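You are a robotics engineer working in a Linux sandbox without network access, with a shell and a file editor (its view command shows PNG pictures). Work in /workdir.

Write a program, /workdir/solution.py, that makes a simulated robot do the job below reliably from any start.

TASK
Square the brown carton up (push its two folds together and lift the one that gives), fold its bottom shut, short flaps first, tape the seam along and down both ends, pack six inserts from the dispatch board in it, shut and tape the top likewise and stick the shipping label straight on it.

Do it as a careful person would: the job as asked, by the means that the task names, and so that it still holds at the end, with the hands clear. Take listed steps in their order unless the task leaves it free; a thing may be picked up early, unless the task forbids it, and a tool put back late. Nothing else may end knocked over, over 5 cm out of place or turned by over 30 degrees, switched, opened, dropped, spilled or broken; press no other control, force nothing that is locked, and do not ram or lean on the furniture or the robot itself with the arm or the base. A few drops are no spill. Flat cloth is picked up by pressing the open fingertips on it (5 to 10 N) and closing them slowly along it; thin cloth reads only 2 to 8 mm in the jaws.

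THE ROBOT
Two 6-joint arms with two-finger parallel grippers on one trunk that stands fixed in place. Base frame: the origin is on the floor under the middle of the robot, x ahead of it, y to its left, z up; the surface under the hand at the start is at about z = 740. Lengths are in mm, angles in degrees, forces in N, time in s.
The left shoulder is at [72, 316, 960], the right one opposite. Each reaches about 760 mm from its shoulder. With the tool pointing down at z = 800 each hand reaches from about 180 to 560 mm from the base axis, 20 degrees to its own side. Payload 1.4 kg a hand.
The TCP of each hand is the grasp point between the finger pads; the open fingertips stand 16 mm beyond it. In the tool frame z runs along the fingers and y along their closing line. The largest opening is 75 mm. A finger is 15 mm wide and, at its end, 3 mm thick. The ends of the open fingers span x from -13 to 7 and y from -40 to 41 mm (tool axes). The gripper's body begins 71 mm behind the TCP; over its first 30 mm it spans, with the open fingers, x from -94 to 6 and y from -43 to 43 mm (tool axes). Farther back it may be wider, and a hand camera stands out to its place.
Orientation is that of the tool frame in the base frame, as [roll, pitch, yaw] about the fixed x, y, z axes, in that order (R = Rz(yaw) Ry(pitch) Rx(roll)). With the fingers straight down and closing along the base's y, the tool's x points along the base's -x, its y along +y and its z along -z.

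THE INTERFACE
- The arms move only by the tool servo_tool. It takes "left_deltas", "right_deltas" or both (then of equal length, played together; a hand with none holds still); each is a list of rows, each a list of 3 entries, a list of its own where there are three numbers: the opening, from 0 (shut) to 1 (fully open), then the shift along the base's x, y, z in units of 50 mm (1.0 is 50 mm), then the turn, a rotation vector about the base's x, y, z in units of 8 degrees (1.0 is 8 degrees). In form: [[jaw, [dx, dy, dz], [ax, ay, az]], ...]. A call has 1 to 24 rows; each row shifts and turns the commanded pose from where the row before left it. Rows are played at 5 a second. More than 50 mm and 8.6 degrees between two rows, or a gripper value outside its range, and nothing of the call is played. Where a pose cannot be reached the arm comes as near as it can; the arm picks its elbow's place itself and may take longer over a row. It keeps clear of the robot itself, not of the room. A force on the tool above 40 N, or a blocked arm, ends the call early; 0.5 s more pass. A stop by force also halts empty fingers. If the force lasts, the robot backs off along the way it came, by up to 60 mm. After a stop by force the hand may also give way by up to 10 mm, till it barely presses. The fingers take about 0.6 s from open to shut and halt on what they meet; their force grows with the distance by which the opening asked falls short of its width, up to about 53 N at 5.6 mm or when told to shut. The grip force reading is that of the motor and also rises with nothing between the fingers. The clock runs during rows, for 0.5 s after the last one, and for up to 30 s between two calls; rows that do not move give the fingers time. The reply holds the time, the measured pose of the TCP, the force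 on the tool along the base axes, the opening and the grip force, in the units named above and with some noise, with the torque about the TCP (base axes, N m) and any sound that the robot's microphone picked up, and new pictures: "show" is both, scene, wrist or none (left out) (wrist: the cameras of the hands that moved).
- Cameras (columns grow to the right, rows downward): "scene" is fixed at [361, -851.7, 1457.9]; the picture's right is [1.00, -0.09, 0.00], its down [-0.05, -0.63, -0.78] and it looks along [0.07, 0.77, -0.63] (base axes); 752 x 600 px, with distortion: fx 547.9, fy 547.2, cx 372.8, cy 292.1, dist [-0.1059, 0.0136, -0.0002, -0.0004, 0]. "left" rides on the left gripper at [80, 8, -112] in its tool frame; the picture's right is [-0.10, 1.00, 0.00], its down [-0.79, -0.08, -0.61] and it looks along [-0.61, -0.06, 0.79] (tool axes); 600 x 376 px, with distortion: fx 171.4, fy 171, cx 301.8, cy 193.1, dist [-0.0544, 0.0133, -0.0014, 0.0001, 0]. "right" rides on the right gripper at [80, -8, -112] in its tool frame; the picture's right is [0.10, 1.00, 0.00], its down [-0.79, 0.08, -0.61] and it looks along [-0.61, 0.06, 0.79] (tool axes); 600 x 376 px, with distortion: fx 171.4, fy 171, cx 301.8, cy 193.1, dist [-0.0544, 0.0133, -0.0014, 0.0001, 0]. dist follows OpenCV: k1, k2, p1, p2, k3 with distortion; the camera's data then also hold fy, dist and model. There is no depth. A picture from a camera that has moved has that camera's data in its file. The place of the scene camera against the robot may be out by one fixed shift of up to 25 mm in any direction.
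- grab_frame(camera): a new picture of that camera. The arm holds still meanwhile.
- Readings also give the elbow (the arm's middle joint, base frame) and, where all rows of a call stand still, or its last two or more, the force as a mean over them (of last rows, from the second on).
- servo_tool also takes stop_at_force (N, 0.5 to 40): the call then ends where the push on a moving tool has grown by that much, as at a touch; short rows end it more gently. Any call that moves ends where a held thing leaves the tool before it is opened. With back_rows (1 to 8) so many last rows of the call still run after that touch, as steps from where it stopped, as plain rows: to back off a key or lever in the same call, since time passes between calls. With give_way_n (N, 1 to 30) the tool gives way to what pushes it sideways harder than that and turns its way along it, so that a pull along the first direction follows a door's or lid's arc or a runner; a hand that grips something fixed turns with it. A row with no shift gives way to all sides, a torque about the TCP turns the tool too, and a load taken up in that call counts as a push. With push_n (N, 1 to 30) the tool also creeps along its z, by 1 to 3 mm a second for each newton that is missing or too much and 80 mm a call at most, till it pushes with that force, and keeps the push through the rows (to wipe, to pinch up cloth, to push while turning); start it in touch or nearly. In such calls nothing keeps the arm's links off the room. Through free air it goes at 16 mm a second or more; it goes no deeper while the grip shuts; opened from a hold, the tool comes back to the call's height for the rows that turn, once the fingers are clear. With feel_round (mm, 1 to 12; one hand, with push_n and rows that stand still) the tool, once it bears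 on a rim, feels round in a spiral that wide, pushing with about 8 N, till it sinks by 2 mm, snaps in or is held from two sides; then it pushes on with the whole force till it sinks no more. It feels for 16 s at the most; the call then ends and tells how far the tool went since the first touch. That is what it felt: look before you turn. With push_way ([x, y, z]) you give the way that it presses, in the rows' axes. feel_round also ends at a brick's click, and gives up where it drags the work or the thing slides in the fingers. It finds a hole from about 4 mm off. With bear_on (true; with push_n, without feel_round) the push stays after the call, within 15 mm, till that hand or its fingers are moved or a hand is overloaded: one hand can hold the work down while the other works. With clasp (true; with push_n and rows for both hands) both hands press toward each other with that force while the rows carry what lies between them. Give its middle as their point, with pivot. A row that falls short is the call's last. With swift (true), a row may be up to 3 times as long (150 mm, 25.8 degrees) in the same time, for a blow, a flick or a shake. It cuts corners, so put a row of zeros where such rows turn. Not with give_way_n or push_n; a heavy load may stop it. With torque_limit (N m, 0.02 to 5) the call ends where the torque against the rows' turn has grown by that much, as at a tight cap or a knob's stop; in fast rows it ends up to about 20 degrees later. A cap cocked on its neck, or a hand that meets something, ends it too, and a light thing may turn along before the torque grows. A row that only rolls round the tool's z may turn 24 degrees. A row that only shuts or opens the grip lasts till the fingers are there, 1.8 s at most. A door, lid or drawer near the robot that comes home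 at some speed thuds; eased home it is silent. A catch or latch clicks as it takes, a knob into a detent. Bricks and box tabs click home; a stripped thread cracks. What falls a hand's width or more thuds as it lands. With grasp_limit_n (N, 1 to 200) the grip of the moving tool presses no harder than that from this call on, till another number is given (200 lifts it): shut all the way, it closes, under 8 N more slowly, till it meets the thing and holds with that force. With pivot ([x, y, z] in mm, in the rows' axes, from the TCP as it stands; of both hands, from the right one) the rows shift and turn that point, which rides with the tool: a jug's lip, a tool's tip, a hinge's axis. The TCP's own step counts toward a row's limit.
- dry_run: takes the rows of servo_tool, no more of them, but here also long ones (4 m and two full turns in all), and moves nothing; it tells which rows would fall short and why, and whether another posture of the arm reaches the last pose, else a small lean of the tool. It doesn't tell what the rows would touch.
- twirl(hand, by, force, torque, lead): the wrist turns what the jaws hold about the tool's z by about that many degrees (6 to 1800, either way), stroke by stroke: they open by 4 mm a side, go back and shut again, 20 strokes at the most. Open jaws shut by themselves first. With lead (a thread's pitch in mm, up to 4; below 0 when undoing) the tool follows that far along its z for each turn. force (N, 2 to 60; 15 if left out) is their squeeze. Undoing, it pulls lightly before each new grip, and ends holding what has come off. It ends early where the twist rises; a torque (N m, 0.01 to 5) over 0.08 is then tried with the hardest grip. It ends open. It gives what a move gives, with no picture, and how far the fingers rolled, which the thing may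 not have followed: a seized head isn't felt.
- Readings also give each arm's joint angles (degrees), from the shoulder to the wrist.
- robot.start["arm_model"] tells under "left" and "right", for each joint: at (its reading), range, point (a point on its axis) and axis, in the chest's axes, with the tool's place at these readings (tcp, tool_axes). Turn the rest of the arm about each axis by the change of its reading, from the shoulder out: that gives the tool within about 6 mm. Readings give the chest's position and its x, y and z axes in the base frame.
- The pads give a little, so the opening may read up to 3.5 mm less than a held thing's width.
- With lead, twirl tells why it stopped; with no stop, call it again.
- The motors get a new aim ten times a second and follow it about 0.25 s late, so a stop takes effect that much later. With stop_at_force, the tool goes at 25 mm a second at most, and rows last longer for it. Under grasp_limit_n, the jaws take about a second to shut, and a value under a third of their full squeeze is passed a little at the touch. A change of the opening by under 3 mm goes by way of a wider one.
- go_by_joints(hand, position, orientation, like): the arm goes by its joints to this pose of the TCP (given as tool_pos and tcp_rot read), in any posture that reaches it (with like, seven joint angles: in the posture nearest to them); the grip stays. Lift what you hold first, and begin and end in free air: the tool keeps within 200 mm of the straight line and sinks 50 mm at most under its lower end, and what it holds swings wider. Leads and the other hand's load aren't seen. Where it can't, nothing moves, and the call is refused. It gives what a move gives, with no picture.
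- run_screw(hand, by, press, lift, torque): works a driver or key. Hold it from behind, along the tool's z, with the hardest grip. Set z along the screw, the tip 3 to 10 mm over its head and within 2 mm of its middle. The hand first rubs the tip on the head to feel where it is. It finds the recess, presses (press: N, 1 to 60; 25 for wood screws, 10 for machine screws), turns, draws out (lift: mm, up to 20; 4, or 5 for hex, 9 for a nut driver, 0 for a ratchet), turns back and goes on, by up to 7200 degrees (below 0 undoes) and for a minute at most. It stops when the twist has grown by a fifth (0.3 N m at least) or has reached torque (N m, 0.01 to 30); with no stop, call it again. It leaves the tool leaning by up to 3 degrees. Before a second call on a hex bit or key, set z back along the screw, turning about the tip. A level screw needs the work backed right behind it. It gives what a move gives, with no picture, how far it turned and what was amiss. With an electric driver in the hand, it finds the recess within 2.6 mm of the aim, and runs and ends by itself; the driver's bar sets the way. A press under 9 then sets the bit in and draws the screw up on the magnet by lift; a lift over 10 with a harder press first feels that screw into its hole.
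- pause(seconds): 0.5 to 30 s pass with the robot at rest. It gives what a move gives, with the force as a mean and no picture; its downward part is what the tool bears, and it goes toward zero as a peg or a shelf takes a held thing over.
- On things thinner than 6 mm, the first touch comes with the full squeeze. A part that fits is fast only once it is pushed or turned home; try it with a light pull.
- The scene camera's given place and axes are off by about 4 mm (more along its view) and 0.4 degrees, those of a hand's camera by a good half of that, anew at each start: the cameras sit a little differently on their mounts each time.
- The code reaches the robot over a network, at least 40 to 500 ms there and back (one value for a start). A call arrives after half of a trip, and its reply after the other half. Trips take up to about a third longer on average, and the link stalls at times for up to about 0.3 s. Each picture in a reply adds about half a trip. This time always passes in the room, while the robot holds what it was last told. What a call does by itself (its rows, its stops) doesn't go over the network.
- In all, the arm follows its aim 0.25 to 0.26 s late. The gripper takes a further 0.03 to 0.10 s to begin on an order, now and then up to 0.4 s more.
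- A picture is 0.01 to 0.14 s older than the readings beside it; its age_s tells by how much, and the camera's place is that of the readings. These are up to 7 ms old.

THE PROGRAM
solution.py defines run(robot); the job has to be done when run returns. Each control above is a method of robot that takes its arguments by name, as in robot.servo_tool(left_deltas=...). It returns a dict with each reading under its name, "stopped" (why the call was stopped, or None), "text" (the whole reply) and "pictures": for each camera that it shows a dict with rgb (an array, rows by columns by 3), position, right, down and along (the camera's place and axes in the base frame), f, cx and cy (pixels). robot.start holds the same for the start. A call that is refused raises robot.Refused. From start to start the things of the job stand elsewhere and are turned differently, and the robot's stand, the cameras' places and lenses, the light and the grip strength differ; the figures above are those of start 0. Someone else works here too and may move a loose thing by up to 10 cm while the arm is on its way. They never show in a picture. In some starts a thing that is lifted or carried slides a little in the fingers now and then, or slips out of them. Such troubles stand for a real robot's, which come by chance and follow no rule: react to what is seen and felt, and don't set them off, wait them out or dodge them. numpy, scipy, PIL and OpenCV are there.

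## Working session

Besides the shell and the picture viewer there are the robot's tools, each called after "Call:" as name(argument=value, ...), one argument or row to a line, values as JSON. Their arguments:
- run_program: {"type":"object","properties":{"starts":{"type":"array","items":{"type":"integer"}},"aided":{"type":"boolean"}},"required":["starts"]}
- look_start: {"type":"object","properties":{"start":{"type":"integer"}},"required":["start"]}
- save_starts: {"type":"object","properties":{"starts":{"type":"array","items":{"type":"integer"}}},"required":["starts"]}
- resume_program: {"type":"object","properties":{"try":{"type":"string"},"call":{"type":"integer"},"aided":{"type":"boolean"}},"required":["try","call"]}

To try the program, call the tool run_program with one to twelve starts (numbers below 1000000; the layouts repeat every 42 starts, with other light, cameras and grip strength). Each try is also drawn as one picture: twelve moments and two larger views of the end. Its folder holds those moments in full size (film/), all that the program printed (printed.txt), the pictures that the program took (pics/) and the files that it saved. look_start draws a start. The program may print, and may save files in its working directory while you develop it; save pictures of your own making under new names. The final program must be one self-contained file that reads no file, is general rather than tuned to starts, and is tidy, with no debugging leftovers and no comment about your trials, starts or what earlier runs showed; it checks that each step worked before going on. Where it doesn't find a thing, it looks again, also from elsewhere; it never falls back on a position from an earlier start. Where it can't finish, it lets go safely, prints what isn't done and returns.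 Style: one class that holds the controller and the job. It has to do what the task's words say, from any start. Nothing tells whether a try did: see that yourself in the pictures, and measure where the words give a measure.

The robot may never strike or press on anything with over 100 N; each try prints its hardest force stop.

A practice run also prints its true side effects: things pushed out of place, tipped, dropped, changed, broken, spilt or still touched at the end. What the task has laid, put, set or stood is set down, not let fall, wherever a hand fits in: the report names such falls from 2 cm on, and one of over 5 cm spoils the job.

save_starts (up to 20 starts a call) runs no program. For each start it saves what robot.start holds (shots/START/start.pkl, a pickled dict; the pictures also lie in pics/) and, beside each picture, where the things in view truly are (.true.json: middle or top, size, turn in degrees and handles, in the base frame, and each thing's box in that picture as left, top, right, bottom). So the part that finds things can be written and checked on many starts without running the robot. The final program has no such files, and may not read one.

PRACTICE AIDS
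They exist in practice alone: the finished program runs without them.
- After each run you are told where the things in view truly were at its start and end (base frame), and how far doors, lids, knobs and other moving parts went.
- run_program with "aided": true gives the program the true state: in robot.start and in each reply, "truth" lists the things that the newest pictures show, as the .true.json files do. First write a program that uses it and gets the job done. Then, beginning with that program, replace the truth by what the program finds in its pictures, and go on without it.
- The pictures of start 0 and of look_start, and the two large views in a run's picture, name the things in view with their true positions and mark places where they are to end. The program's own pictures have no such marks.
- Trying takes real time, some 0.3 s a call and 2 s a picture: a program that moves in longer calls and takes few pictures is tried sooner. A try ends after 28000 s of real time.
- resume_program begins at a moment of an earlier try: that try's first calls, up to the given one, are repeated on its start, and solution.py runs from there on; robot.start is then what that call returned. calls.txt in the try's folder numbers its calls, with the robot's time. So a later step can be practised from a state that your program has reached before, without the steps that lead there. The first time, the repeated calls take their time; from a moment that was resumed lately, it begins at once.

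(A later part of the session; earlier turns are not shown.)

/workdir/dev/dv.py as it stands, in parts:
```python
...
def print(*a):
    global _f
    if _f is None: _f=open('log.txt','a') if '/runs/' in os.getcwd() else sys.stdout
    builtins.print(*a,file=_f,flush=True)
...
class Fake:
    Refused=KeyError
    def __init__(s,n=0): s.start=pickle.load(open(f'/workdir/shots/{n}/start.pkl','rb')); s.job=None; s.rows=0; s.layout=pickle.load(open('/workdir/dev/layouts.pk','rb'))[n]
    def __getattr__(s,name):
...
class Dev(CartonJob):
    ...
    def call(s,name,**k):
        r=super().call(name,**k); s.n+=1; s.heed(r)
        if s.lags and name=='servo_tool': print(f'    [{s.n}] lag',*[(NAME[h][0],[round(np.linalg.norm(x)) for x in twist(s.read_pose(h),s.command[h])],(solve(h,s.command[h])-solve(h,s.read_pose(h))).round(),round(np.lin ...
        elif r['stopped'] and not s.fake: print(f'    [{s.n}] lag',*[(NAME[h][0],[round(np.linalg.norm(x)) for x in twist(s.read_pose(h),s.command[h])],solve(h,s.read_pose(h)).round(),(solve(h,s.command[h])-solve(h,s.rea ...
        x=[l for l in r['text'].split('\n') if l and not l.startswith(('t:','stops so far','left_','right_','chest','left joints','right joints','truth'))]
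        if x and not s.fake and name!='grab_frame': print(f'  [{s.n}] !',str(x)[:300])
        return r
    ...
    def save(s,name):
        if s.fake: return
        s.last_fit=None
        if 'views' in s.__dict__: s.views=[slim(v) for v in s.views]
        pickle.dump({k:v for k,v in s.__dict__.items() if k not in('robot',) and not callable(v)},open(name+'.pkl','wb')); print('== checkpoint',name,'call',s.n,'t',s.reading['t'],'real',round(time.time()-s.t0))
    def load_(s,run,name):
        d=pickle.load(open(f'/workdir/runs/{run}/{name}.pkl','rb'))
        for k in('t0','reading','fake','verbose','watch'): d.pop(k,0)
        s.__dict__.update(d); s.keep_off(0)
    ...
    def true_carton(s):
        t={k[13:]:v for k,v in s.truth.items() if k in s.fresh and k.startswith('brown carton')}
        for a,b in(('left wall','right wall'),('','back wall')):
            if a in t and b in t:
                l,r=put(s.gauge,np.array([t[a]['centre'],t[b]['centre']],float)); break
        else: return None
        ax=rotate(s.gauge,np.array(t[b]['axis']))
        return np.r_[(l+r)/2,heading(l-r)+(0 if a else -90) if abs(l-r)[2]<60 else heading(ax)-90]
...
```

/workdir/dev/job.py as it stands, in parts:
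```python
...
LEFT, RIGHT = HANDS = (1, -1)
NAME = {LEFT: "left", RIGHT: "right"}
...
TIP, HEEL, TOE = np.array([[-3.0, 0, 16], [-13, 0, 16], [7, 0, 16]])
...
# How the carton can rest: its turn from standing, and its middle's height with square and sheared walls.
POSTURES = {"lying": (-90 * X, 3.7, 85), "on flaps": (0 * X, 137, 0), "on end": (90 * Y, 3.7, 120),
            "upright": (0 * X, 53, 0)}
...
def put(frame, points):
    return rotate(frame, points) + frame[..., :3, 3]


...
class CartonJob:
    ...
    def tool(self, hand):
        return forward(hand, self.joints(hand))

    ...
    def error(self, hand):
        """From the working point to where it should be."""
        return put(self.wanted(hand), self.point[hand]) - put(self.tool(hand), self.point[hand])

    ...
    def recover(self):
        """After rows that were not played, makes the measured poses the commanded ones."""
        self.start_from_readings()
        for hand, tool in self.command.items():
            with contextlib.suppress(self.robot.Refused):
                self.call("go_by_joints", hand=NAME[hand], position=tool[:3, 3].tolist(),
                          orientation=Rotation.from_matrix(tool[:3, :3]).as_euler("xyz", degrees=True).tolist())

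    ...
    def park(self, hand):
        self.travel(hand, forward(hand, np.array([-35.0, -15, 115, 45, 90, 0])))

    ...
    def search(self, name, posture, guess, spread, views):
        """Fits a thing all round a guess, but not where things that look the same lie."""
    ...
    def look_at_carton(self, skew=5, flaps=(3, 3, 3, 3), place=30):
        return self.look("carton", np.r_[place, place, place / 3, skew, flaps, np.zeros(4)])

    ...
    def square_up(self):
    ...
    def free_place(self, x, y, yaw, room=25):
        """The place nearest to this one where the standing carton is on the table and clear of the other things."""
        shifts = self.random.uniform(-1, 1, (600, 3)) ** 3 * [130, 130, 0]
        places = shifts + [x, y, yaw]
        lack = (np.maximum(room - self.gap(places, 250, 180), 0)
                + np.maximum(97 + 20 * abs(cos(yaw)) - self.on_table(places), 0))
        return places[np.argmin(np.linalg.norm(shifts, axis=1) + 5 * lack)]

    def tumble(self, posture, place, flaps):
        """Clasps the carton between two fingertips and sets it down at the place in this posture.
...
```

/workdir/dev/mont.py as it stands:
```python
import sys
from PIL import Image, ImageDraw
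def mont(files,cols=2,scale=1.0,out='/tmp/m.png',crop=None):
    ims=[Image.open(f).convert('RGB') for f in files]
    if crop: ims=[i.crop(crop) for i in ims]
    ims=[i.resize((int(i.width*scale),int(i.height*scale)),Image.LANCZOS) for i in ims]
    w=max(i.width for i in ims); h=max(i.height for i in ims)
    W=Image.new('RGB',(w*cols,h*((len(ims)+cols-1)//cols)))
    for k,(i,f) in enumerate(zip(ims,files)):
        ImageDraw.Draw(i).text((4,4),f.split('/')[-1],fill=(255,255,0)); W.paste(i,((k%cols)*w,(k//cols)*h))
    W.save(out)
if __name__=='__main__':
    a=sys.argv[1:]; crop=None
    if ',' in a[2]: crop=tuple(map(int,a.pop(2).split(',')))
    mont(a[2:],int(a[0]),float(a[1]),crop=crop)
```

```bash
cd /workdir; ls runs/069_start156/*.png runs/069_start167/*.png; ls runs/069_start156/film; python3 dev/mont.py 2 1 runs/069_start156/fail*_scene.png runs/069_start167/fail*_scene.png >/dev/null; python3 dev/mont.py 2 0.9 $(ls runs/069_start156/fail*_scene.png | head -1) $(ls runs/069_start167/fail*_scene.png | head -1)
```

```text
runs/069_start156/fail0137_scene.png
runs/069_start156/fail0155_scene.png
runs/069_start156/fail0172_scene.png
runs/069_start156/fail0190_scene.png
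runs/069_start156/fail0209_scene.png
runs/069_start156/film.png
runs/069_start167/fail0135_scene.png
runs/069_start167/fail0157_scene.png
runs/069_start167/fail0176_scene.png
runs/069_start167/fail0194_scene.png
runs/069_start167/fail0213_scene.png
runs/069_start167/film.png
00_0s.png
01_28s.png
02_51s.png
03_80s.png
04_104s.png
05_132s.png
06_212s.png
07_273s.png
08_340s.png
09_422s.png
10_523s.png
11_642s.png
```

View /tmp/m.png

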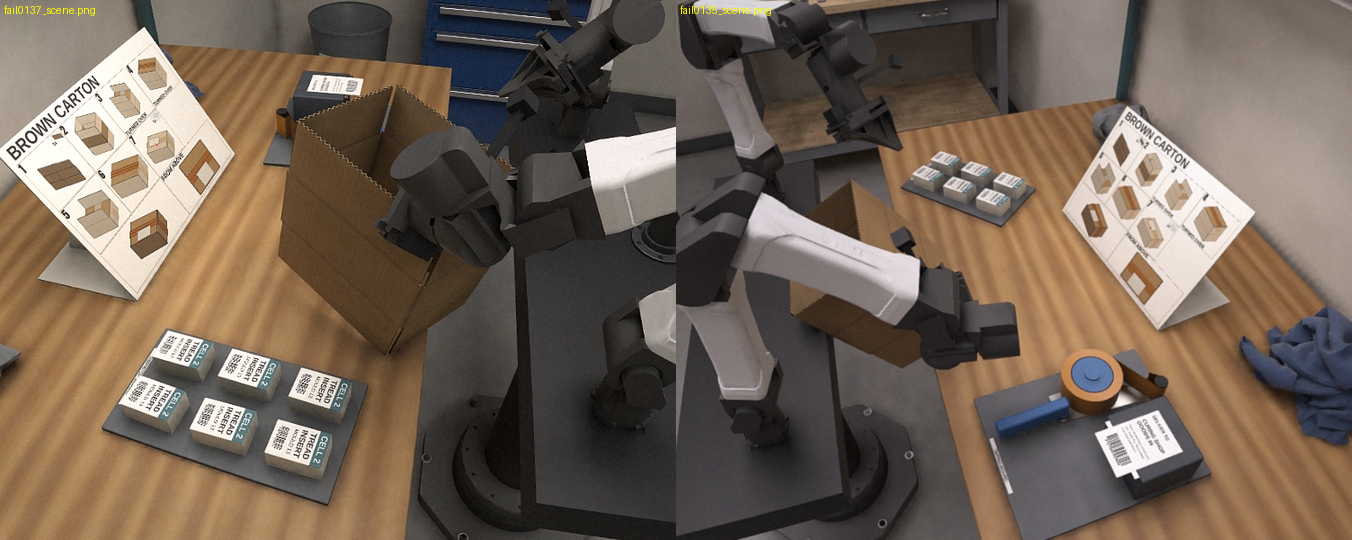

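```bash
cd /workdir; for d in runs/06[89]_start*; do echo -n "$(basename $d) "; sed -n '/checkpoint s02/,/checkpoint s03/p' $d/log.txt | grep -E "clasp|true|look carton" | head -6 | sed 's/  */ /g; s/choose clasp the carton//; s/look carton//; s/true/T/' | awk '{ if ($0 ~ /T \[/) {print $1,$2,$3,$4,$5,$6,$NF} else if (NF>9) {print $1,$2,$3,$4,$NF} else print $0}' | tr '\n' '|' | cut -c1-230; echo; done; sed -n '111,122p' runs/069_start156/calls.txt | tr '\n' ' '
```

```text
068_start101 [ 425.6 -145.8 85.1 0.4|T [ 426.8 -143.2 829. 85.6] 0|  [55. 42. 60. 0.] 1.04|  [ 55. 42. 45. -60.] 1.02|[380.1 -44.2 95.8 86. 0.29|T [369.4 -40.3 876. 90.8] bW=89 90|

068_start106 [427.1 -4.3 84.6 94.2 0.39|T [427.3 -2.4 828.5 84.3] bW=86 0|  [55. 42. 60. 0.] 1.03|  [ 55. 42. 60. -90.] 0.97|[379.6 -22. 95.2 85.1 0.22|T [358.4 -20.4 876. 88.3] bW=91 90|

068_start122 [ 402.9 -177.9 90. 0.42|T [ 399.9 -176.4 828.5 89.8] 0|  [55. 42. 60. 0.] 1.0|  [ 45. 42. 45. -90.] 0.97|[381.1 -49.7 84.9 85.2 0.27|T [352. -43.7 876. 71.7] bW=80 90|

068_start125 
068_start86 [ 381.9 -193.9 81.4 0.42|T [ 378.1 -192.3 829. 81.4] 0|  [55. 42. 60. 0.] 1.03|  [ 45. 42. 45. -60.] 0.87|[407.8 -85.2 84.1 95. 0.44|T [406.6 -81.5 876. 84. ] 90|

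068_start87 [401.4 -49.1 88.7 91.8 0.45|T [399.9 -47.9 829. 88.3] bW=89 0|  [ 55. 42. 60. -60.] 1.02|  [ 55. 42. 45. -90.] 1.03|[401.1 -41.2 93.1 85. 0.42|T [401. -40.4 876. 93. ] 90|

068_start88 [455.7 -43.2 89.2 92.6 0.4|T [452.8 -40.9 829. 89.3] bW=89 0|  [55. 42. 60. 0.] 1.03|  [ 55. 30. 60. -90.] 1.03|[402.7 -36.5 92.2 87.5 0.41|T [402.9 -34.5 874.5 93.6] bW=95 89|

068_start89 [383.3 -1.4 90.7 90.6 0.47|T [384.7 -0.9 829. 91.1] bW=89 0|  [ 55. 42. 60. -90.] 1.02|  [ 55. 42. 45. -90.] 1.02|[406.4 -28.1 89.8 89.5 0.5|T [405. -27.2 876. 89.7] bW=92 90|

068_start91 [445.3 -74.8 88.2 90.3 0.41|T [445.5 -74.5 829. 88.4] bW=88 0|  [55. 42. 60. 0.] 1.01|  [ 45. 42. 45. -90.] 0.96|[404.1 -39.9 85.5 95. 0.46|T [404. -37.6 876. 85.6] lW=96 90|

068_start92 [418.4 -87. 86.8 91.3 0.4|T [417.3 -85.5 829. 87.3] bW=89 0|  [55. 42. 60. 0.] 1.03|  [ 55. 30. 60. -90.] 1.02|[409.7 -37.5 90.2 88.7 0.52|T [408.5 -37. 876. 90.1] lW=89 90|

068_start94 [464.7 10.6 89.9 92.8 0.42|T [461.6 10.1 828.5 89.4] bW=86 0|  [55. 42. 60. 0.] 1.02|  [ 55. 30. 60. -90.] 1.03|[435.3 -22. 91. 89.6 0.44|T [436.1 -16.8 876. 90.6] bW=92 90|

068_start96 [ 391.8 -139.9 86.4 0.51|T [ 392. -138.4 829. 86.5] 0|  [55. 42. 60. 0.] 1.03|  [ 45. 42. 45. -90.] 0.97|[383.7 -41.1 82.2 95. 0.38|T [384.5 -37.9 876. 82. ] 90|

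069_start128 [ 366.7 -198.4 76.7 0.38|T [ 365.3 -196.1 829. 77.4] 0|  [55. 42. 60. 0.] 1.04|  [ 55. 42. 45. -60.] 0.57|[376.2 -76.6 94.4 85. 0.21|T [354.2 -77.4 876. 85.6] bW=93 90|

069_start139 [429.7 13.3 80.1 91.7 0.45|T [429.6 12.3 829. 79.6] bW=88 0|  [ 55. 42. 60. -90.] 1.03|  [ 55. 42. 45. -90.] 0.99|[402.6 -20. 89.7 89.4 0.46|T [403.9 -18. 876. 89.1] bW=90 90|

069_start141 [387.2 -2.7 83.9 91.2 0.43|T [385.9 -1.3 829. 83.5] bW=89 0|  [55. 42. 60. 0.] 0.97|  [ 62. 54. 45. -90.] 0.96|[384.1 -24.9 87.7 90.8 0.13|T [306.7 -24.8 876. 88.2] bW=90 90|

069_start144 [ 408.2 -199.7 90. 0.4|T [ 401.6 -198.9 829. 89.6] 0|  [55. 42. 60. 0.] 1.03|  [ 55. 42. 45. -90.] 1.02|[380.1 -83.2 96.8 85. 0.29|T [370.6 -84.1 876. 92.7] bW=97 90|

069_start146 [412.5 -92.2 79.4 91.8 0.42|T [412.2 -92.6 829. 79.9] bW=88 0|  [55. 42. 60. 0.] 1.04|  [ 55. 42. 45. -90.] 0.97|[404.9 -39.5 89. 90.2 0.46|T [405.1 -39.6 876. 89.1] lW=90 90|

069_start150 [ 412.7 -178.5 91.6 0.48|T [ 410.3 -175.7 828.5 91.8] 0|  [55. 42. 60. 0.] 0.99|  [ 55. 30. 60. -90.] 0.97|[404.9 -64.1 92.3 88.2 0.44|T [405.3 -62.8 876. 92.2] bW=94 90|

069_start153 [ 434.3 -103.5 87. 0.45|T [ 432.5 -100.6 829. 87.6] 0|  [55. 42. 60. 0.] 1.03|  [ 45. 30. 60. -90.] 0.97|[380. -33.4 94.2 87.1 0.13|T [292.2 -27.6 874.5 87.6] bW=90 88|

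069_start156 [439.5 -55.8 84.3 91.7 0.43|T [437.5 -54.2 829. 84.4] bW=88 0|  [55. 42. 60. 0.] 1.03|  [ 55. 30. 60. -90.] 1.02|[425.6 -14.8 98.2 88.7 0.12|[424.3 -17.9 99.6 90. 0.12|

069_start159 [ 388.1 -111.5 91. 0.44|T [ 389.1 -110.8 829. 91.4] 0|  [ 55. 42. 60. -30.] 1.02|  [ 55. 42. 45. -60.] 1.03|[399.6 -40.6 90.3 85. 0.43|T [402.3 -37.8 876. 90.7] bW=98 90|

069_start162 [398.3 -79.9 81.5 92.7 0.36|T [398. -78. 828.5 81.7] bW=86 0|  [55. 42. 60. 0.] 1.0|  [ 62. 42. 45. -90.] 1.02|[403.7 -40.3 87.5 93.2 0.46|T [404.9 -37.4 876. 87.8] bW=88 90|

069_start165 [418.9 -72.5 88.6 91.9 0.39|T [415.9 -69.2 829. 88.8] bW=89 0|  [55. 42. 60. 0.] 1.02|  [ 55. 30. 60. -90.] 1.02|[404.4 -41.3 89.8 91.9 0.37|T [403.5 -38. 876. 89.5] lW=90 90|

069_start167 [ 447.2 -118.4 90.6 0.43|T [ 444.1 -116.8 829. 90.8] 0|  [55. 42. 60. 0.] 1.04|  [ 55. 42. 45. -60.] 1.02|[444.5 -30.2 88.5 86. 0.19|[446. -24.1 88.1 91.1 0.17|

111 289.7 s grab_frame 112 292.4 s servo_tool 113 292.7 s grab_frame 114 294.7 s servo_tool 115 294.9 s grab_frame 116 301.5 s servo_tool 117 305.6 s servo_tool 118 306.9 s servo_tool 119 308.3 s servo_tool 120 309.6 s servo_tool 121 312.4 s servo_tool 122 318.0 s servo_tool 
```

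```bash
cd /workdir; cp solution.py dev/solution_069.py; cat > solution.py <<'EOF'
import sys; sys.path.insert(0,'/workdir/dev')
from dv import *
cv2.setNumThreads(1)
def trace(c,tag):
    from PIL import Image
    r=c.call('grab_frame',camera='scene'); Image.fromarray(r['pictures']['scene']['rgb']).save(f't{tag}.png')
    T={t['name'][13:]:t for t in r['truth'] if t['name'].startswith('brown carton')}
    o=f'T{tag} tilt {T[""]["tilt"] if "" in T else None}'
    for h in HANDS:
        tip=put(c.tool(h),TIP); W=[put(c.gauge,np.array(T[k]['centre'],float)) for k in('left wall','right wall') if k in T]
        W=[w for w in W if abs(w[1]-tip[1])<120]
        o+=f' | {NAME[h][0]} tip{tip.round()} e{c.error(h).round()} rel{(tip-W[0]).round() if W else None}'
    print(o,[round(T[k]['now']) for k in('left wall','right wall') if k in T])
@guarded
def run(c):
    n=re.search(r'start(\d+)',os.getcwd())[1]
    c.load_(('068' if int(n)<126 else '069')+'_start'+n,'s01'); c.recover()
    for h in sorted(HANDS,key=lambda h:h*c.tool(h)[1,3]): c.park(h)
    c.step_no=1; c.square_up(); c.save('s02'); c.look_at_carton()
    move=c.move; k=[0]
    def split(poses,forces=None,jaws=None,step=25,rest=True):
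        if not k[0]: trace(c,'00')
        for i in range(len(poses[LEFT])):
            move({h:poses[h][i] for h in poses},{h:forces[h][i] for h in poses},step=step,rest=i==len(poses[LEFT])-1); k[0]+=1; trace(c,'%02d'%k[0])
    c.move=split
    c.tumble("on flaps", c.free_place(410, -40, 90), np.zeros(8))
EOF
```

```text
(no output)
```

Call:
run_program(
  starts=[156,167,153,141,128,122],
  aided=true,
)

```text
start 156: the program ran to its end; ended at 43 s after 24 calls; force stops 0; side effects: pk carton back is still touched; pk carton left is still touched; picture: runs/070_start156/film.png
truly, at the start (base frame, mm): brown carton middle [493.0, 76.0, 742.0], turned -101.0 degrees; insert middle [419.0, 292.0, 765.0], turned 82.0 degrees; brown carton inside top [449.0, 85.0, 828.0], turned -101.0 degrees; insert middle [631.0, 349.0, 765.0], turned 81.0 degrees; insert middle [520.0, 280.0, 765.0], turned 83.0 degrees; insert middle [429.0, 374.0, 765.0], turned 84.0 degrees; insert middle [530.0, 361.0, 765.0], turned 85.0 degrees; insert middle [621.0, 267.0, 765.0], turned 84.0 degrees; shipping label middle [538.0, -440.0, 823.0], turned -88.0 degrees; brown carton back bottom flap middle [367.0, -72.0, 752.0], turned to 0.0 degrees (shut 90.0, open 0.0); brown carton front bottom flap middle [401.0, 95.0, 742.0], turned to 0.0 degrees (shut 90.0, open 0.0); brown carton left bottom flap middle [411.0, 128.0, 749.0], turned to 0.0 degrees (shut 90.0, open 0.0); brown carton back wall middle [460.0, -90.0, 752.0], turned to 178.0 degrees (shut 90.0, open 0.0); brown carton left wall middle [500.0, 111.0, 749.0], turned to 2.0 degrees (shut 90.0, open 0.0); dispatch board middle [529.0, 320.0, 744.0], turned 83.0 degrees; brown carton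 back top flap middle [552.0, -109.0, 752.0], turned to 0.0 degrees (shut 90.0, open 0.0)
truly, at the end (base frame, mm): brown carton middle [457.0, 85.0, 742.0], turned -93.0 degrees; insert middle [419.0, 292.0, 765.0], turned 82.0 degrees; brown carton inside top [412.0, 87.0, 828.0], turned -93.0 degrees; insert middle [631.0, 349.0, 765.0], turned 81.0 degrees; insert middle [520.0, 280.0, 765.0], turned 83.0 degrees; insert middle [429.0, 374.0, 765.0], turned 84.0 degrees; insert middle [530.0, 361.0, 765.0], turned 85.0 degrees; insert middle [621.0, 267.0, 765.0], turned 84.0 degrees; shipping label middle [538.0, -440.0, 823.0], turned -88.0 degrees; brown carton left wall middle [459.0, 120.0, 749.0], turned to 2.0 degrees (shut 90.0, open 0.0); brown carton right wall middle [446.0, -120.0, 745.0], turned to 2.0 degrees (shut 90.0, open 0.0); brown carton back wall middle [448.0, -85.0, 752.0], turned to 178.0 degrees (shut 90.0, open 0.0); brown carton left bottom flap middle [369.0, 124.0, 749.0], turned to 0.0 degrees (shut 90.0, open 0.0); brown carton right bottom flap middle [356.0, -115.0, 745.0], turned to 0.0 degrees (shut 90.0, open 0.0); brown carton right top flap middle [536.0, -125.0, 745.0], turned to 0.0 degrees (shut 90.0, open 0.0); brown carton front bottom flap middle [363.0, 90.0, 742.0], turned to 0.1 degrees (shut 90.0, open 0.0)
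truly, parts that move: brown carton back bottom flap turns from 90 (shut) to 0 (open) degrees: 0 at the start, 0 to 0 on the way, 0 at the end; brown carton front bottom flap turns from 90 (shut) to 0 (open) degrees: 0 at the start, 0 to 0.1 on the way, 0.1 at the end; brown carton left bottom flap turns from 90 (shut) to 0 (open) degrees: 0 at the start, 0 to 0 on the way, 0 at the end; brown carton back wall turns from 90 (shut) to 0 (open) degrees: 178 at the start, 178 to 178 on the way, 178 at the end; brown carton left wall turns from 90 (shut) to 0 (open) degrees: 2 at the start, 2 to 2 on the way, 2 at the end; brown carton back top flap turns from 90 (shut) to 0 (open) degrees: 0 at the start, 0 to 0 on the way, 0 at the end; brown carton left top flap turns from 90 (shut) to 0 (open) degrees: 0 at the start, 0 to 0 on the way, 0 at the end; brown carton front top flap turns from 90 (shut) to 0 (open) degrees: 0 at the start, 0 to 0 on the way, 0 at the end

start 167: the program ran to its end; ended at 254 s after 130 calls; force stops 0; side effects: pk carton front bottom is still touched; picture: runs/070_start167/film.png
truly, at the start (base frame, mm): brown carton middle [502.0, 26.0, 742.0], turned -85.0 degrees; insert middle [640.0, 289.0, 765.0], turned -139.0 degrees; brown carton inside top [458.0, 22.0, 828.0], turned -85.0 degrees; insert middle [505.0, 442.0, 765.0], turned -138.0 degrees; insert middle [579.0, 234.0, 765.0], turned -138.0 degrees; insert middle [572.0, 365.0, 765.0], turned -138.0 degrees; insert middle [511.0, 311.0, 765.0], turned -136.0 degrees; insert middle [443.0, 387.0, 765.0], turned -141.0 degrees; shipping label middle [602.0, -478.0, 823.0], turned -89.0 degrees; brown carton front bottom flap middle [409.0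, 18.0, 742.0], turned to 0.0 degrees (shut 90.0, open 0.0); brown carton left bottom flap middle [409.0, 53.0, 749.0], turned to 0.0 degrees (shut 90.0, open 0.0); brown carton back bottom flap middle [424.0, -151.0, 752.0], turned to 0.0 degrees (shut 90.0, open 0.0); brown carton right bottom flap middle [431.0, -186.0, 745.0], turned to -0.0 degrees (shut 90.0, open 0.0); brown carton left wall middle [499.0, 61.0, 749.0], turned to 2.0 degrees (shut 90.0, open 0.0); brown carton back wall middle [518.0, -143.0, 752.0], turned to 178.0 degrees (shut 90.0, open 0.0); brown carton right wall middle [521.0, -178.0, 745.0], turned to 2.0 degrees (shut 90.0, open 0.0)
truly, at the end (base frame, mm): brown carton middle [199.0, -23.0, 805.0], turned -90.0 degrees; insert middle [640.0, 289.0, 765.0], turned -139.0 degrees; insert middle [505.0, 442.0, 765.0], turned -137.0 degrees; insert middle [579.0, 235.0, 765.0], turned -137.0 degrees; insert middle [572.0, 365.0, 765.0], turned -138.0 degrees; insert middle [511.0, 311.0, 765.0], turned -136.0 degrees; insert middle [443.0, 387.0, 765.0], turned -140.0 degrees; shipping label middle [602.0, -478.0, 823.0], turned -89.0 degrees; brown carton left top flap middle [322.0, 90.0, 783.0], turned to 0.9 degrees (shut 90.0, open 0.0); brown carton left wall middle [269.0, 91.0, 856.0], turned to 84.4 degrees (shut 90.0, open 0.0); brown carton right wall middle [269.0, -153.0, 856.0], turned to 84.4 degrees (shut 90.0, open 0.0); brown carton back wall middle [339.0, -39.0, 907.0], turned to 95.6 degrees (shut 90.0, open 0.0); brown carton right top flap middle [322.0, -153.0, 783.0], turned to 0.1 degrees (shut 90.0, open 0.0); brown carton back top flap middle [393.0, -39.0, 830.0], turned to 1.3 degrees (shut 90.0, open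 0.0); brown carton left bottom flap middle [216.0, 91.0, 929.0], turned to 0.5 degrees (shut 90.0, open 0.0); brown carton right bottom flap middle [216.0, -153.0, 929.0], turned to -0.0 degrees (shut 90.0, open 0.0)
truly, parts that move: brown carton front bottom flap turns from 90 (shut) to 0 (open) degrees: 0 at the start, 0 to 0.1 on the way, 0.1 at the end; brown carton left bottom flap turns from 90 (shut) to 0 (open) degrees: 0 at the start, 0 to 0.5 on the way, 0.5 at the end; brown carton back bottom flap turns from 90 (shut) to 0 (open) degrees: 0 at the start, 0 to 0.3 on the way, 0.3 at the end; brown carton right bottom flap turns from 90 (shut) to 0 (open) degrees: -0 at the start, -0 to -0 on the way, -0 at the end; brown carton left wall turns from 90 (shut) to 0 (open) degrees: 2 at the start, 2 to 135 on the way, 84.4 at the end; brown carton back wall turns from 90 (shut) to 0 (open) degrees: 178 at the start, 45 to 178 on the way, 95.6 at the end; brown carton right wall turns from 90 (shut) to 0 (open) degrees: 2 at the start, 2 to 135 on the way, 84.4 at the end; brown carton left top flap turns from 90 (shut) to 0 (open) degrees: 0 at the start, -0.3 to 2.4 on the way, 0.9 at the end

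start 153: the program ran to its end; ended at 174 s after 87 calls; force stops 0; side effects: none; picture: runs/070_start153/film.png
truly, at the start (base frame, mm): brown carton middle [468.0, -9.0, 742.0], turned -97.0 degrees; insert middle [378.0, 240.0, 765.0], turned 76.0 degrees; brown carton inside top [424.0, -4.0, 828.0], turned -97.0 degrees; insert middle [396.0, 320.0, 765.0], turned 78.0 degrees; insert middle [477.0, 217.0, 765.0], turned 77.0 degrees; insert middle [495.0, 297.0, 765.0], turned 79.0 degrees; insert middle [577.0, 195.0, 765.0], turned 78.0 degrees; insert middle [595.0, 275.0, 765.0], turned 75.0 degrees; shipping label middle [473.0, -526.0, 823.0], turned -89.0 degrees; brown carton back bottom flap middle [354.0, -166.0, 752.0], turned to 0.0 degrees (shut 90.0, open 0.0); brown carton front bottom flap middle [375.0, 2.0, 742.0], turned to 0.0 degrees (shut 90.0, open 0.0); dispatch board middle [490.0, 256.0, 744.0], turned 77.0 degrees; brown carton left bottom flap middle [384.0, 37.0, 749.0], turned to 0.0 degrees (shut 90.0, open 0.0); brown carton back wall middle [448.0, -178.0, 752.0], turned to 178.0 degrees (shut 90.0, open 0.0); brown carton left wall middle [473.0, 26.0, 749.0], turned to 2.0 degrees (shut 90.0, open 0.0); brown carton back top flap middle [541.0, -189.0, 752.0], turned to 0.0 degrees (shut 90.0, open 0.0)
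truly, at the end (base frame, mm): brown carton middle [245.0, -36.0, 876.0], turned -93.0 degrees; insert middle [378.0, 240.0, 765.0], turned 76.0 degrees; brown carton inside top [331.0, -41.0, 921.0], turned -93.0 degrees; insert middle [396.0, 320.0, 765.0], turned 78.0 degrees; insert middle [477.0, 217.0, 765.0], turned 77.0 degrees; insert middle [495.0, 297.0, 765.0], turned 79.0 degrees; insert middle [577.0, 195.0, 765.0], turned 78.0 degrees; insert middle [595.0, 275.0, 765.0], turned 75.0 degrees; shipping label middle [473.0, -526.0, 823.0], turned -89.0 degrees; brown carton left wall middle [338.0, 72.0, 876.0], turned to 83.9 degrees (shut 90.0, open 0.0); brown carton right bottom flap middle [323.0, -172.0, 966.0], turned to -0.0 degrees (shut 90.0, open 0.0); brown carton right wall middle [323.0, -172.0, 876.0], turned to 83.9 degrees (shut 90.0, open 0.0); brown carton left bottom flap middle [338.0, 71.0, 966.0], turned to 0.5 degrees (shut 90.0, open 0.0); brown carton left top flap middle [337.0, 71.0, 787.0], turned to 0.9 degrees (shut 90.0, open 0.0); brown carton right top flap middle [323.0, -172.0, 787.0], turned to -0.0 degrees (shut 90.0, open 0.0); brown carton back wall middle [416.0, -64.0, 876.0], turned to 96.1 degrees (shut 90.0, open 0.0)
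truly, parts that move: brown carton back bottom flap turns from 90 (shut) to 0 (open) degrees: 0 at the start, 0 to 0 on the way, 0 at the end; brown carton front bottom flap turns from 90 (shut) to 0 (open) degrees: 0 at the start, 0 to 0.4 on the way, 0.3 at the end; brown carton left bottom flap turns from 90 (shut) to 0 (open) degrees: 0 at the start, 0 to 0.5 on the way, 0.5 at the end; brown carton back wall turns from 90 (shut) to 0 (open) degrees: 178 at the start, 45 to 178 on the way, 96.1 at the end; brown carton left wall turns from 90 (shut) to 0 (open) degrees: 2 at the start, 2 to 135 on the way, 83.9 at the end; brown carton back top flap turns from 90 (shut) to 0 (open) degrees: 0 at the start, 0 to 0 on the way, 0 at the end; brown carton left top flap turns from 90 (shut) to 0 (open) degrees: 0 at the start, 0 to 1 on the way, 0.9 at the end; brown carton front top flap turns from 90 (shut) to 0 (open) degrees: 0 at the start, 0 to 0.5 on the way, 0.5 at the end

start 141: the program ran to its end; ended at 198 s after 98 calls; force stops 0; side effects: none; picture: runs/070_start141/film.png
truly, at the start (base frame, mm): brown carton middle [362.0, 133.0, 742.0], turned -84.0 degrees; insert middle [293.0, 395.0, 765.0], turned -28.0 degrees; brown carton inside top [318.0, 128.0, 828.0], turned -84.0 degrees; insert middle [465.0, 532.0, 765.0], turned -28.0 degrees; insert middle [393.0, 573.0, 765.0], turned -30.0 degrees; insert middle [365.0, 354.0, 765.0], turned -31.0 degrees; insert middle [343.0, 484.0, 765.0], turned -29.0 degrees; insert middle [415.0, 443.0, 765.0], turned -27.0 degrees; shipping label middle [439.0, -393.0, 823.0], turned -82.0 degrees; brown carton back bottom flap middle [287.0, -46.0, 752.0], turned to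 0.0 degrees (shut 90.0, open 0.0); brown carton front bottom flap middle [269.0, 123.0, 742.0], turned to 0.0 degrees (shut 90.0, open 0.0); brown carton back wall middle [380.0, -36.0, 752.0], turned to 178.0 degrees (shut 90.0, open 0.0); brown carton left bottom flap middle [269.0, 158.0, 749.0], turned to 0.0 degrees (shut 90.0, open 0.0); brown carton left wall middle [358.0, 168.0, 749.0], turned to 2.0 degrees (shut 90.0, open 0.0); brown carton back top flap middle [473.0, -26.0, 752.0], turned to 0.0 degrees (shut 90.0, open 0.0); brown carton front top flap middle [455.0, 143.0, 742.0], turned to 0.0 degrees (shut 90.0, open 0.0)
truly, at the end (base frame, mm): brown carton middle [278.0, -21.0, 876.0], turned -91.0 degrees; insert middle [293.0, 395.0, 765.0], turned -28.0 degrees; brown carton inside top [365.0, -22.0, 921.0], turned -91.0 degrees; insert middle [465.0, 532.0, 765.0], turned -28.0 degrees; insert middle [393.0, 573.0, 765.0], turned -30.0 degrees; insert middle [365.0, 354.0, 765.0], turned -31.0 degrees; insert middle [343.0, 484.0, 765.0], turned -29.0 degrees; insert middle [415.0, 443.0, 765.0], turned -27.0 degrees; shipping label middle [439.0, -393.0, 823.0], turned -82.0 degrees; brown carton left wall middle [366.0, 99.0, 876.0], turned to 89.4 degrees (shut 90.0, open 0.0); brown carton right wall middle [364.0, -144.0, 876.0], turned to 89.4 degrees (shut 90.0, open 0.0); brown carton left bottom flap middle [366.0, 99.0, 966.0], turned to 0.0 degrees (shut 90.0, open 0.0); brown carton right bottom flap middle [364.0, -144.0, 966.0], turned to -0.0 degrees (shut 90.0, open 0.0); brown carton left top flap middle [366.0, 99.0, 787.0], turned to 0.1 degrees (shut 90.0, open 0.0); brown carton right top flap middle [364.0, -144.0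, 787.0], turned to -0.0 degrees (shut 90.0, open 0.0); blue tape gun middle [378.0, -261.0, 777.0], turned 10.0 degrees
truly, parts that move: brown carton back bottom flap turns from 90 (shut) to 0 (open) degrees: 0 at the start, 0 to 0.1 on the way, 0.1 at the end; brown carton front bottom flap turns from 90 (shut) to 0 (open) degrees: 0 at the start, 0 to 0.3 on the way, 0.3 at the end; brown carton back wall turns from 90 (shut) to 0 (open) degrees: 178 at the start, 45 to 178 on the way, 90.3 at the end; brown carton left bottom flap turns from 90 (shut) to 0 (open) degrees: 0 at the start, 0 to 0 on the way, 0 at the end; brown carton left wall turns from 90 (shut) to 0 (open) degrees: 2 at the start, 2 to 135 on the way, 89.4 at the end; brown carton back top flap turns from 90 (shut) to 0 (open) degrees: 0 at the start, 0 to 0.1 on the way, 0.1 at the end; brown carton front top flap turns from 90 (shut) to 0 (open) degrees: 0 at the start, 0 to 0.8 on the way, 0.8 at the end; brown carton left top flap turns from 90 (shut) to 0 (open) degrees: 0 at the start, 0 to 0.1 on the way, 0.1 at the end

start 128: the program ran to its end; ended at 207 s after 109 calls; force stops 0; side effects: none; picture: runs/070_start128/film.png
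truly, at the start (base frame, mm): brown carton middle [338.0, -74.0, 742.0], turned -91.0 degrees; insert middle [540.0, 169.0, 765.0], turned 21.0 degrees; brown carton inside top [294.0, -73.0, 828.0], turned -91.0 degrees; insert middle [464.0, 137.0, 765.0], turned 24.0 degrees; insert middle [424.0, 230.0, 765.0], turned 23.0 degrees; insert middle [383.0, 324.0, 765.0], turned 22.0 degrees; insert middle [499.0, 263.0, 765.0], turned 25.0 degrees; insert middle [459.0, 357.0, 765.0], turned 24.0 degrees; shipping label middle [443.0, -583.0, 823.0], turned -91.0 degrees; brown carton left bottom flap middle [249.0, -37.0, 749.0], turned to 0.0 degrees (shut 90.0, open 0.0); brown carton front bottom flap middle [245.0, -72.0, 742.0], turned to 0.0 degrees (shut 90.0, open 0.0); brown carton left wall middle [339.0, -39.0, 749.0], turned to 2.0 degrees (shut 90.0, open 0.0); brown carton left top flap middle [429.0, -41.0, 749.0], turned to 0.0 degrees (shut 90.0, open 0.0); brown carton front top flap middle [432.0, -76.0, 742.0], turned to 0.0 degrees (shut 90.0, open 0.0); brown carton back bottom flap middle [241.0, -242.0, 752.0], turned to 0.0 degrees (shut 90.0, open 0.0); brown carton back wall middle [335.0, -244.0, 752.0], turned to 178.0 degrees (shut 90.0, open 0.0)
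truly, at the end (base frame, mm): brown carton middle [273.0, -73.0, 876.0], turned -94.0 degrees; insert middle [540.0, 169.0, 765.0], turned 21.0 degrees; brown carton inside top [360.0, -79.0, 921.0], turned -94.0 degrees; insert middle [464.0, 137.0, 765.0], turned 24.0 degrees; insert middle [383.0, 324.0, 765.0], turned 22.0 degrees; insert middle [459.0, 357.0, 765.0], turned 24.0 degrees; shipping label middle [443.0, -583.0, 823.0], turned -91.0 degrees; brown carton left wall middle [368.0, 38.0, 876.0], turned to 86.7 degrees (shut 90.0, open 0.0); brown carton right wall middle [352.0, -205.0, 876.0], turned to 86.7 degrees (shut 90.0, open 0.0); brown carton left bottom flap middle [368.0, 38.0, 966.0], turned to 0.0 degrees (shut 90.0, open 0.0); brown carton right bottom flap middle [352.0, -205.0, 966.0], turned to -0.0 degrees (shut 90.0, open 0.0); brown carton left top flap middle [368.0, 38.0, 787.0], turned to -0.0 degrees (shut 90.0, open 0.0); brown carton right top flap middle [352.0, -205.0, 787.0], turned to -0.0 degrees (shut 90.0, open 0.0); brown carton back wall middle [446.0, -94.0, 876.0], turned to 93.3 degrees (shut 90.0, open 0.0); brown carton back bottom flap middle [446.0, -94.0, 970.0], turned to 0.1 degrees (shut 90.0, open 0.0); brown carton back top flap middle [445.0, -94.0, 783.0], turned to 0.9 degrees (shut 90.0, open 0.0)
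truly, parts that move: brown carton left bottom flap turns from 90 (shut) to 0 (open) degrees: 0 at the start, 0 to 0 on the way, 0 at the end; brown carton front bottom flap turns from 90 (shut) to 0 (open) degrees: 0 at the start, 0 to 0.7 on the way, 0.7 at the end; brown carton left wall turns from 90 (shut) to 0 (open) degrees: 2 at the start, 2 to 135 on the way, 86.7 at the end; brown carton left top flap turns from 90 (shut) to 0 (open) degrees: 0 at the start, 0 to 0 on the way, -0 at the end; brown carton front top flap turns from 90 (shut) to 0 (open) degrees: 0 at the start, 0 to 1 on the way, 1 at the end; brown carton back bottom flap turns from 90 (shut) to 0 (open) degrees: 0 at the start, 0 to 0.1 on the way, 0.1 at the end; brown carton back wall turns from 90 (shut) to 0 (open) degrees: 178 at the start, 45 to 178 on the way, 93.3 at the end; brown carton right wall turns from 90 (shut) to 0 (open) degrees: 2 at the start, 2 to 135 on the way, 86.7 at the end

start 122: the program ran to its end; ended at 186 s after 88 calls; force stops 0; side effects: none; picture: runs/070_start122/film.png
truly, at the start (base frame, mm): brown carton middle [385.0, -69.0, 742.0], turned -76.0 degrees; insert middle [487.0, 152.0, 765.0], turned -94.0 degrees; brown carton inside top [342.0, -80.0, 828.0], turned -76.0 degrees; insert middle [290.0, 250.0, 765.0], turned -94.0 degrees; insert middle [494.0, 233.0, 765.0], turned -96.0 degrees; insert middle [284.0, 169.0, 765.0], turned -97.0 degrees; insert middle [385.0, 160.0, 765.0], turned -93.0 degrees; insert middle [392.0, 242.0, 765.0], turned -95.0 degrees; shipping label middle [387.0, -583.0, 823.0], turned -86.0 degrees; brown carton left bottom flap middle [289.0, -57.0, 749.0], turned to 0.0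 degrees (shut 90.0, open 0.0); brown carton front bottom flap middle [294.0, -92.0, 742.0], turned to 0.0 degrees (shut 90.0, open 0.0); brown carton left wall middle [376.0, -35.0, 749.0], turned to 2.0 degrees (shut 90.0, open 0.0); brown carton back bottom flap middle [336.0, -257.0, 752.0], turned to 0.0 degrees (shut 90.0, open 0.0); brown carton back wall middle [427.0, -234.0, 752.0], turned to 178.0 degrees (shut 90.0, open 0.0); brown carton left top flap middle [463.0, -13.0, 749.0], turned to 0.0 degrees (shut 90.0, open 0.0); brown carton front top flap middle [476.0, -46.0, 742.0], turned to 0.0 degrees (shut 90.0, open 0.0)
truly, at the end (base frame, mm): brown carton middle [282.0, -34.0, 876.0], turned -110.0 degrees; insert middle [487.0, 152.0, 765.0], turned -94.0 degrees; brown carton inside top [363.0, -64.0, 921.0], turned -110.0 degrees; insert middle [290.0, 250.0, 765.0], turned -94.0 degrees; insert middle [494.0, 233.0, 765.0], turned -96.0 degrees; insert middle [385.0, 160.0, 765.0], turned -93.0 degrees; shipping label middle [387.0, -583.0, 823.0], turned -86.0 degrees; brown carton left wall middle [408.0, 67.0, 876.0], turned to 100.9 degrees (shut 90.0, open 0.0); brown carton left bottom flap middle [408.0, 66.0, 966.0], turned to 1.4 degrees (shut 90.0, open 0.0); brown carton right bottom flap middle [326.0, -163.0, 966.0], turned to -0.0 degrees (shut 90.0, open 0.0); brown carton right wall middle [327.0, -163.0, 876.0], turned to 100.9 degrees (shut 90.0, open 0.0); brown carton left top flap middle [408.0, 67.0, 787.0], turned to 0.0 degrees (shut 90.0, open 0.0); brown carton back bottom flap middle [453.0, -62.0, 970.0], turned to 0.0 degrees (shut 90.0, open 0.0); brown carton back wall middle [453.0, -62.0, 876.0], turned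 to 79.1 degrees (shut 90.0, open 0.0); brown carton right top flap middle [326.0, -163.0, 787.0], turned to 0.0 degrees (shut 90.0, open 0.0); dispatch board middle [385.0, 201.0, 744.0], turned -95.0 degrees
truly, parts that move: brown carton left bottom flap turns from 90 (shut) to 0 (open) degrees: 0 at the start, 0 to 1.5 on the way, 1.4 at the end; brown carton front bottom flap turns from 90 (shut) to 0 (open) degrees: 0 at the start, 0 to 0.7 on the way, 0.7 at the end; brown carton left wall turns from 90 (shut) to 0 (open) degrees: 2 at the start, 2 to 135 on the way, 100.9 at the end; brown carton back bottom flap turns from 90 (shut) to 0 (open) degrees: 0 at the start, 0 to 0 on the way, 0 at the end; brown carton back wall turns from 90 (shut) to 0 (open) degrees: 178 at the start, 45 to 178 on the way, 79.1 at the end; brown carton left top flap turns from 90 (shut) to 0 (open) degrees: 0 at the start, 0 to 0 on the way, 0 at the end; brown carton front top flap turns from 90 (shut) to 0 (open) degrees: 0 at the start, 0 to 0 on the way, 0 at the end; brown carton right wall turns from 90 (shut) to 0 (open) degrees: 2 at the start, 2 to 135 on the way, 100.9 at the end
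```

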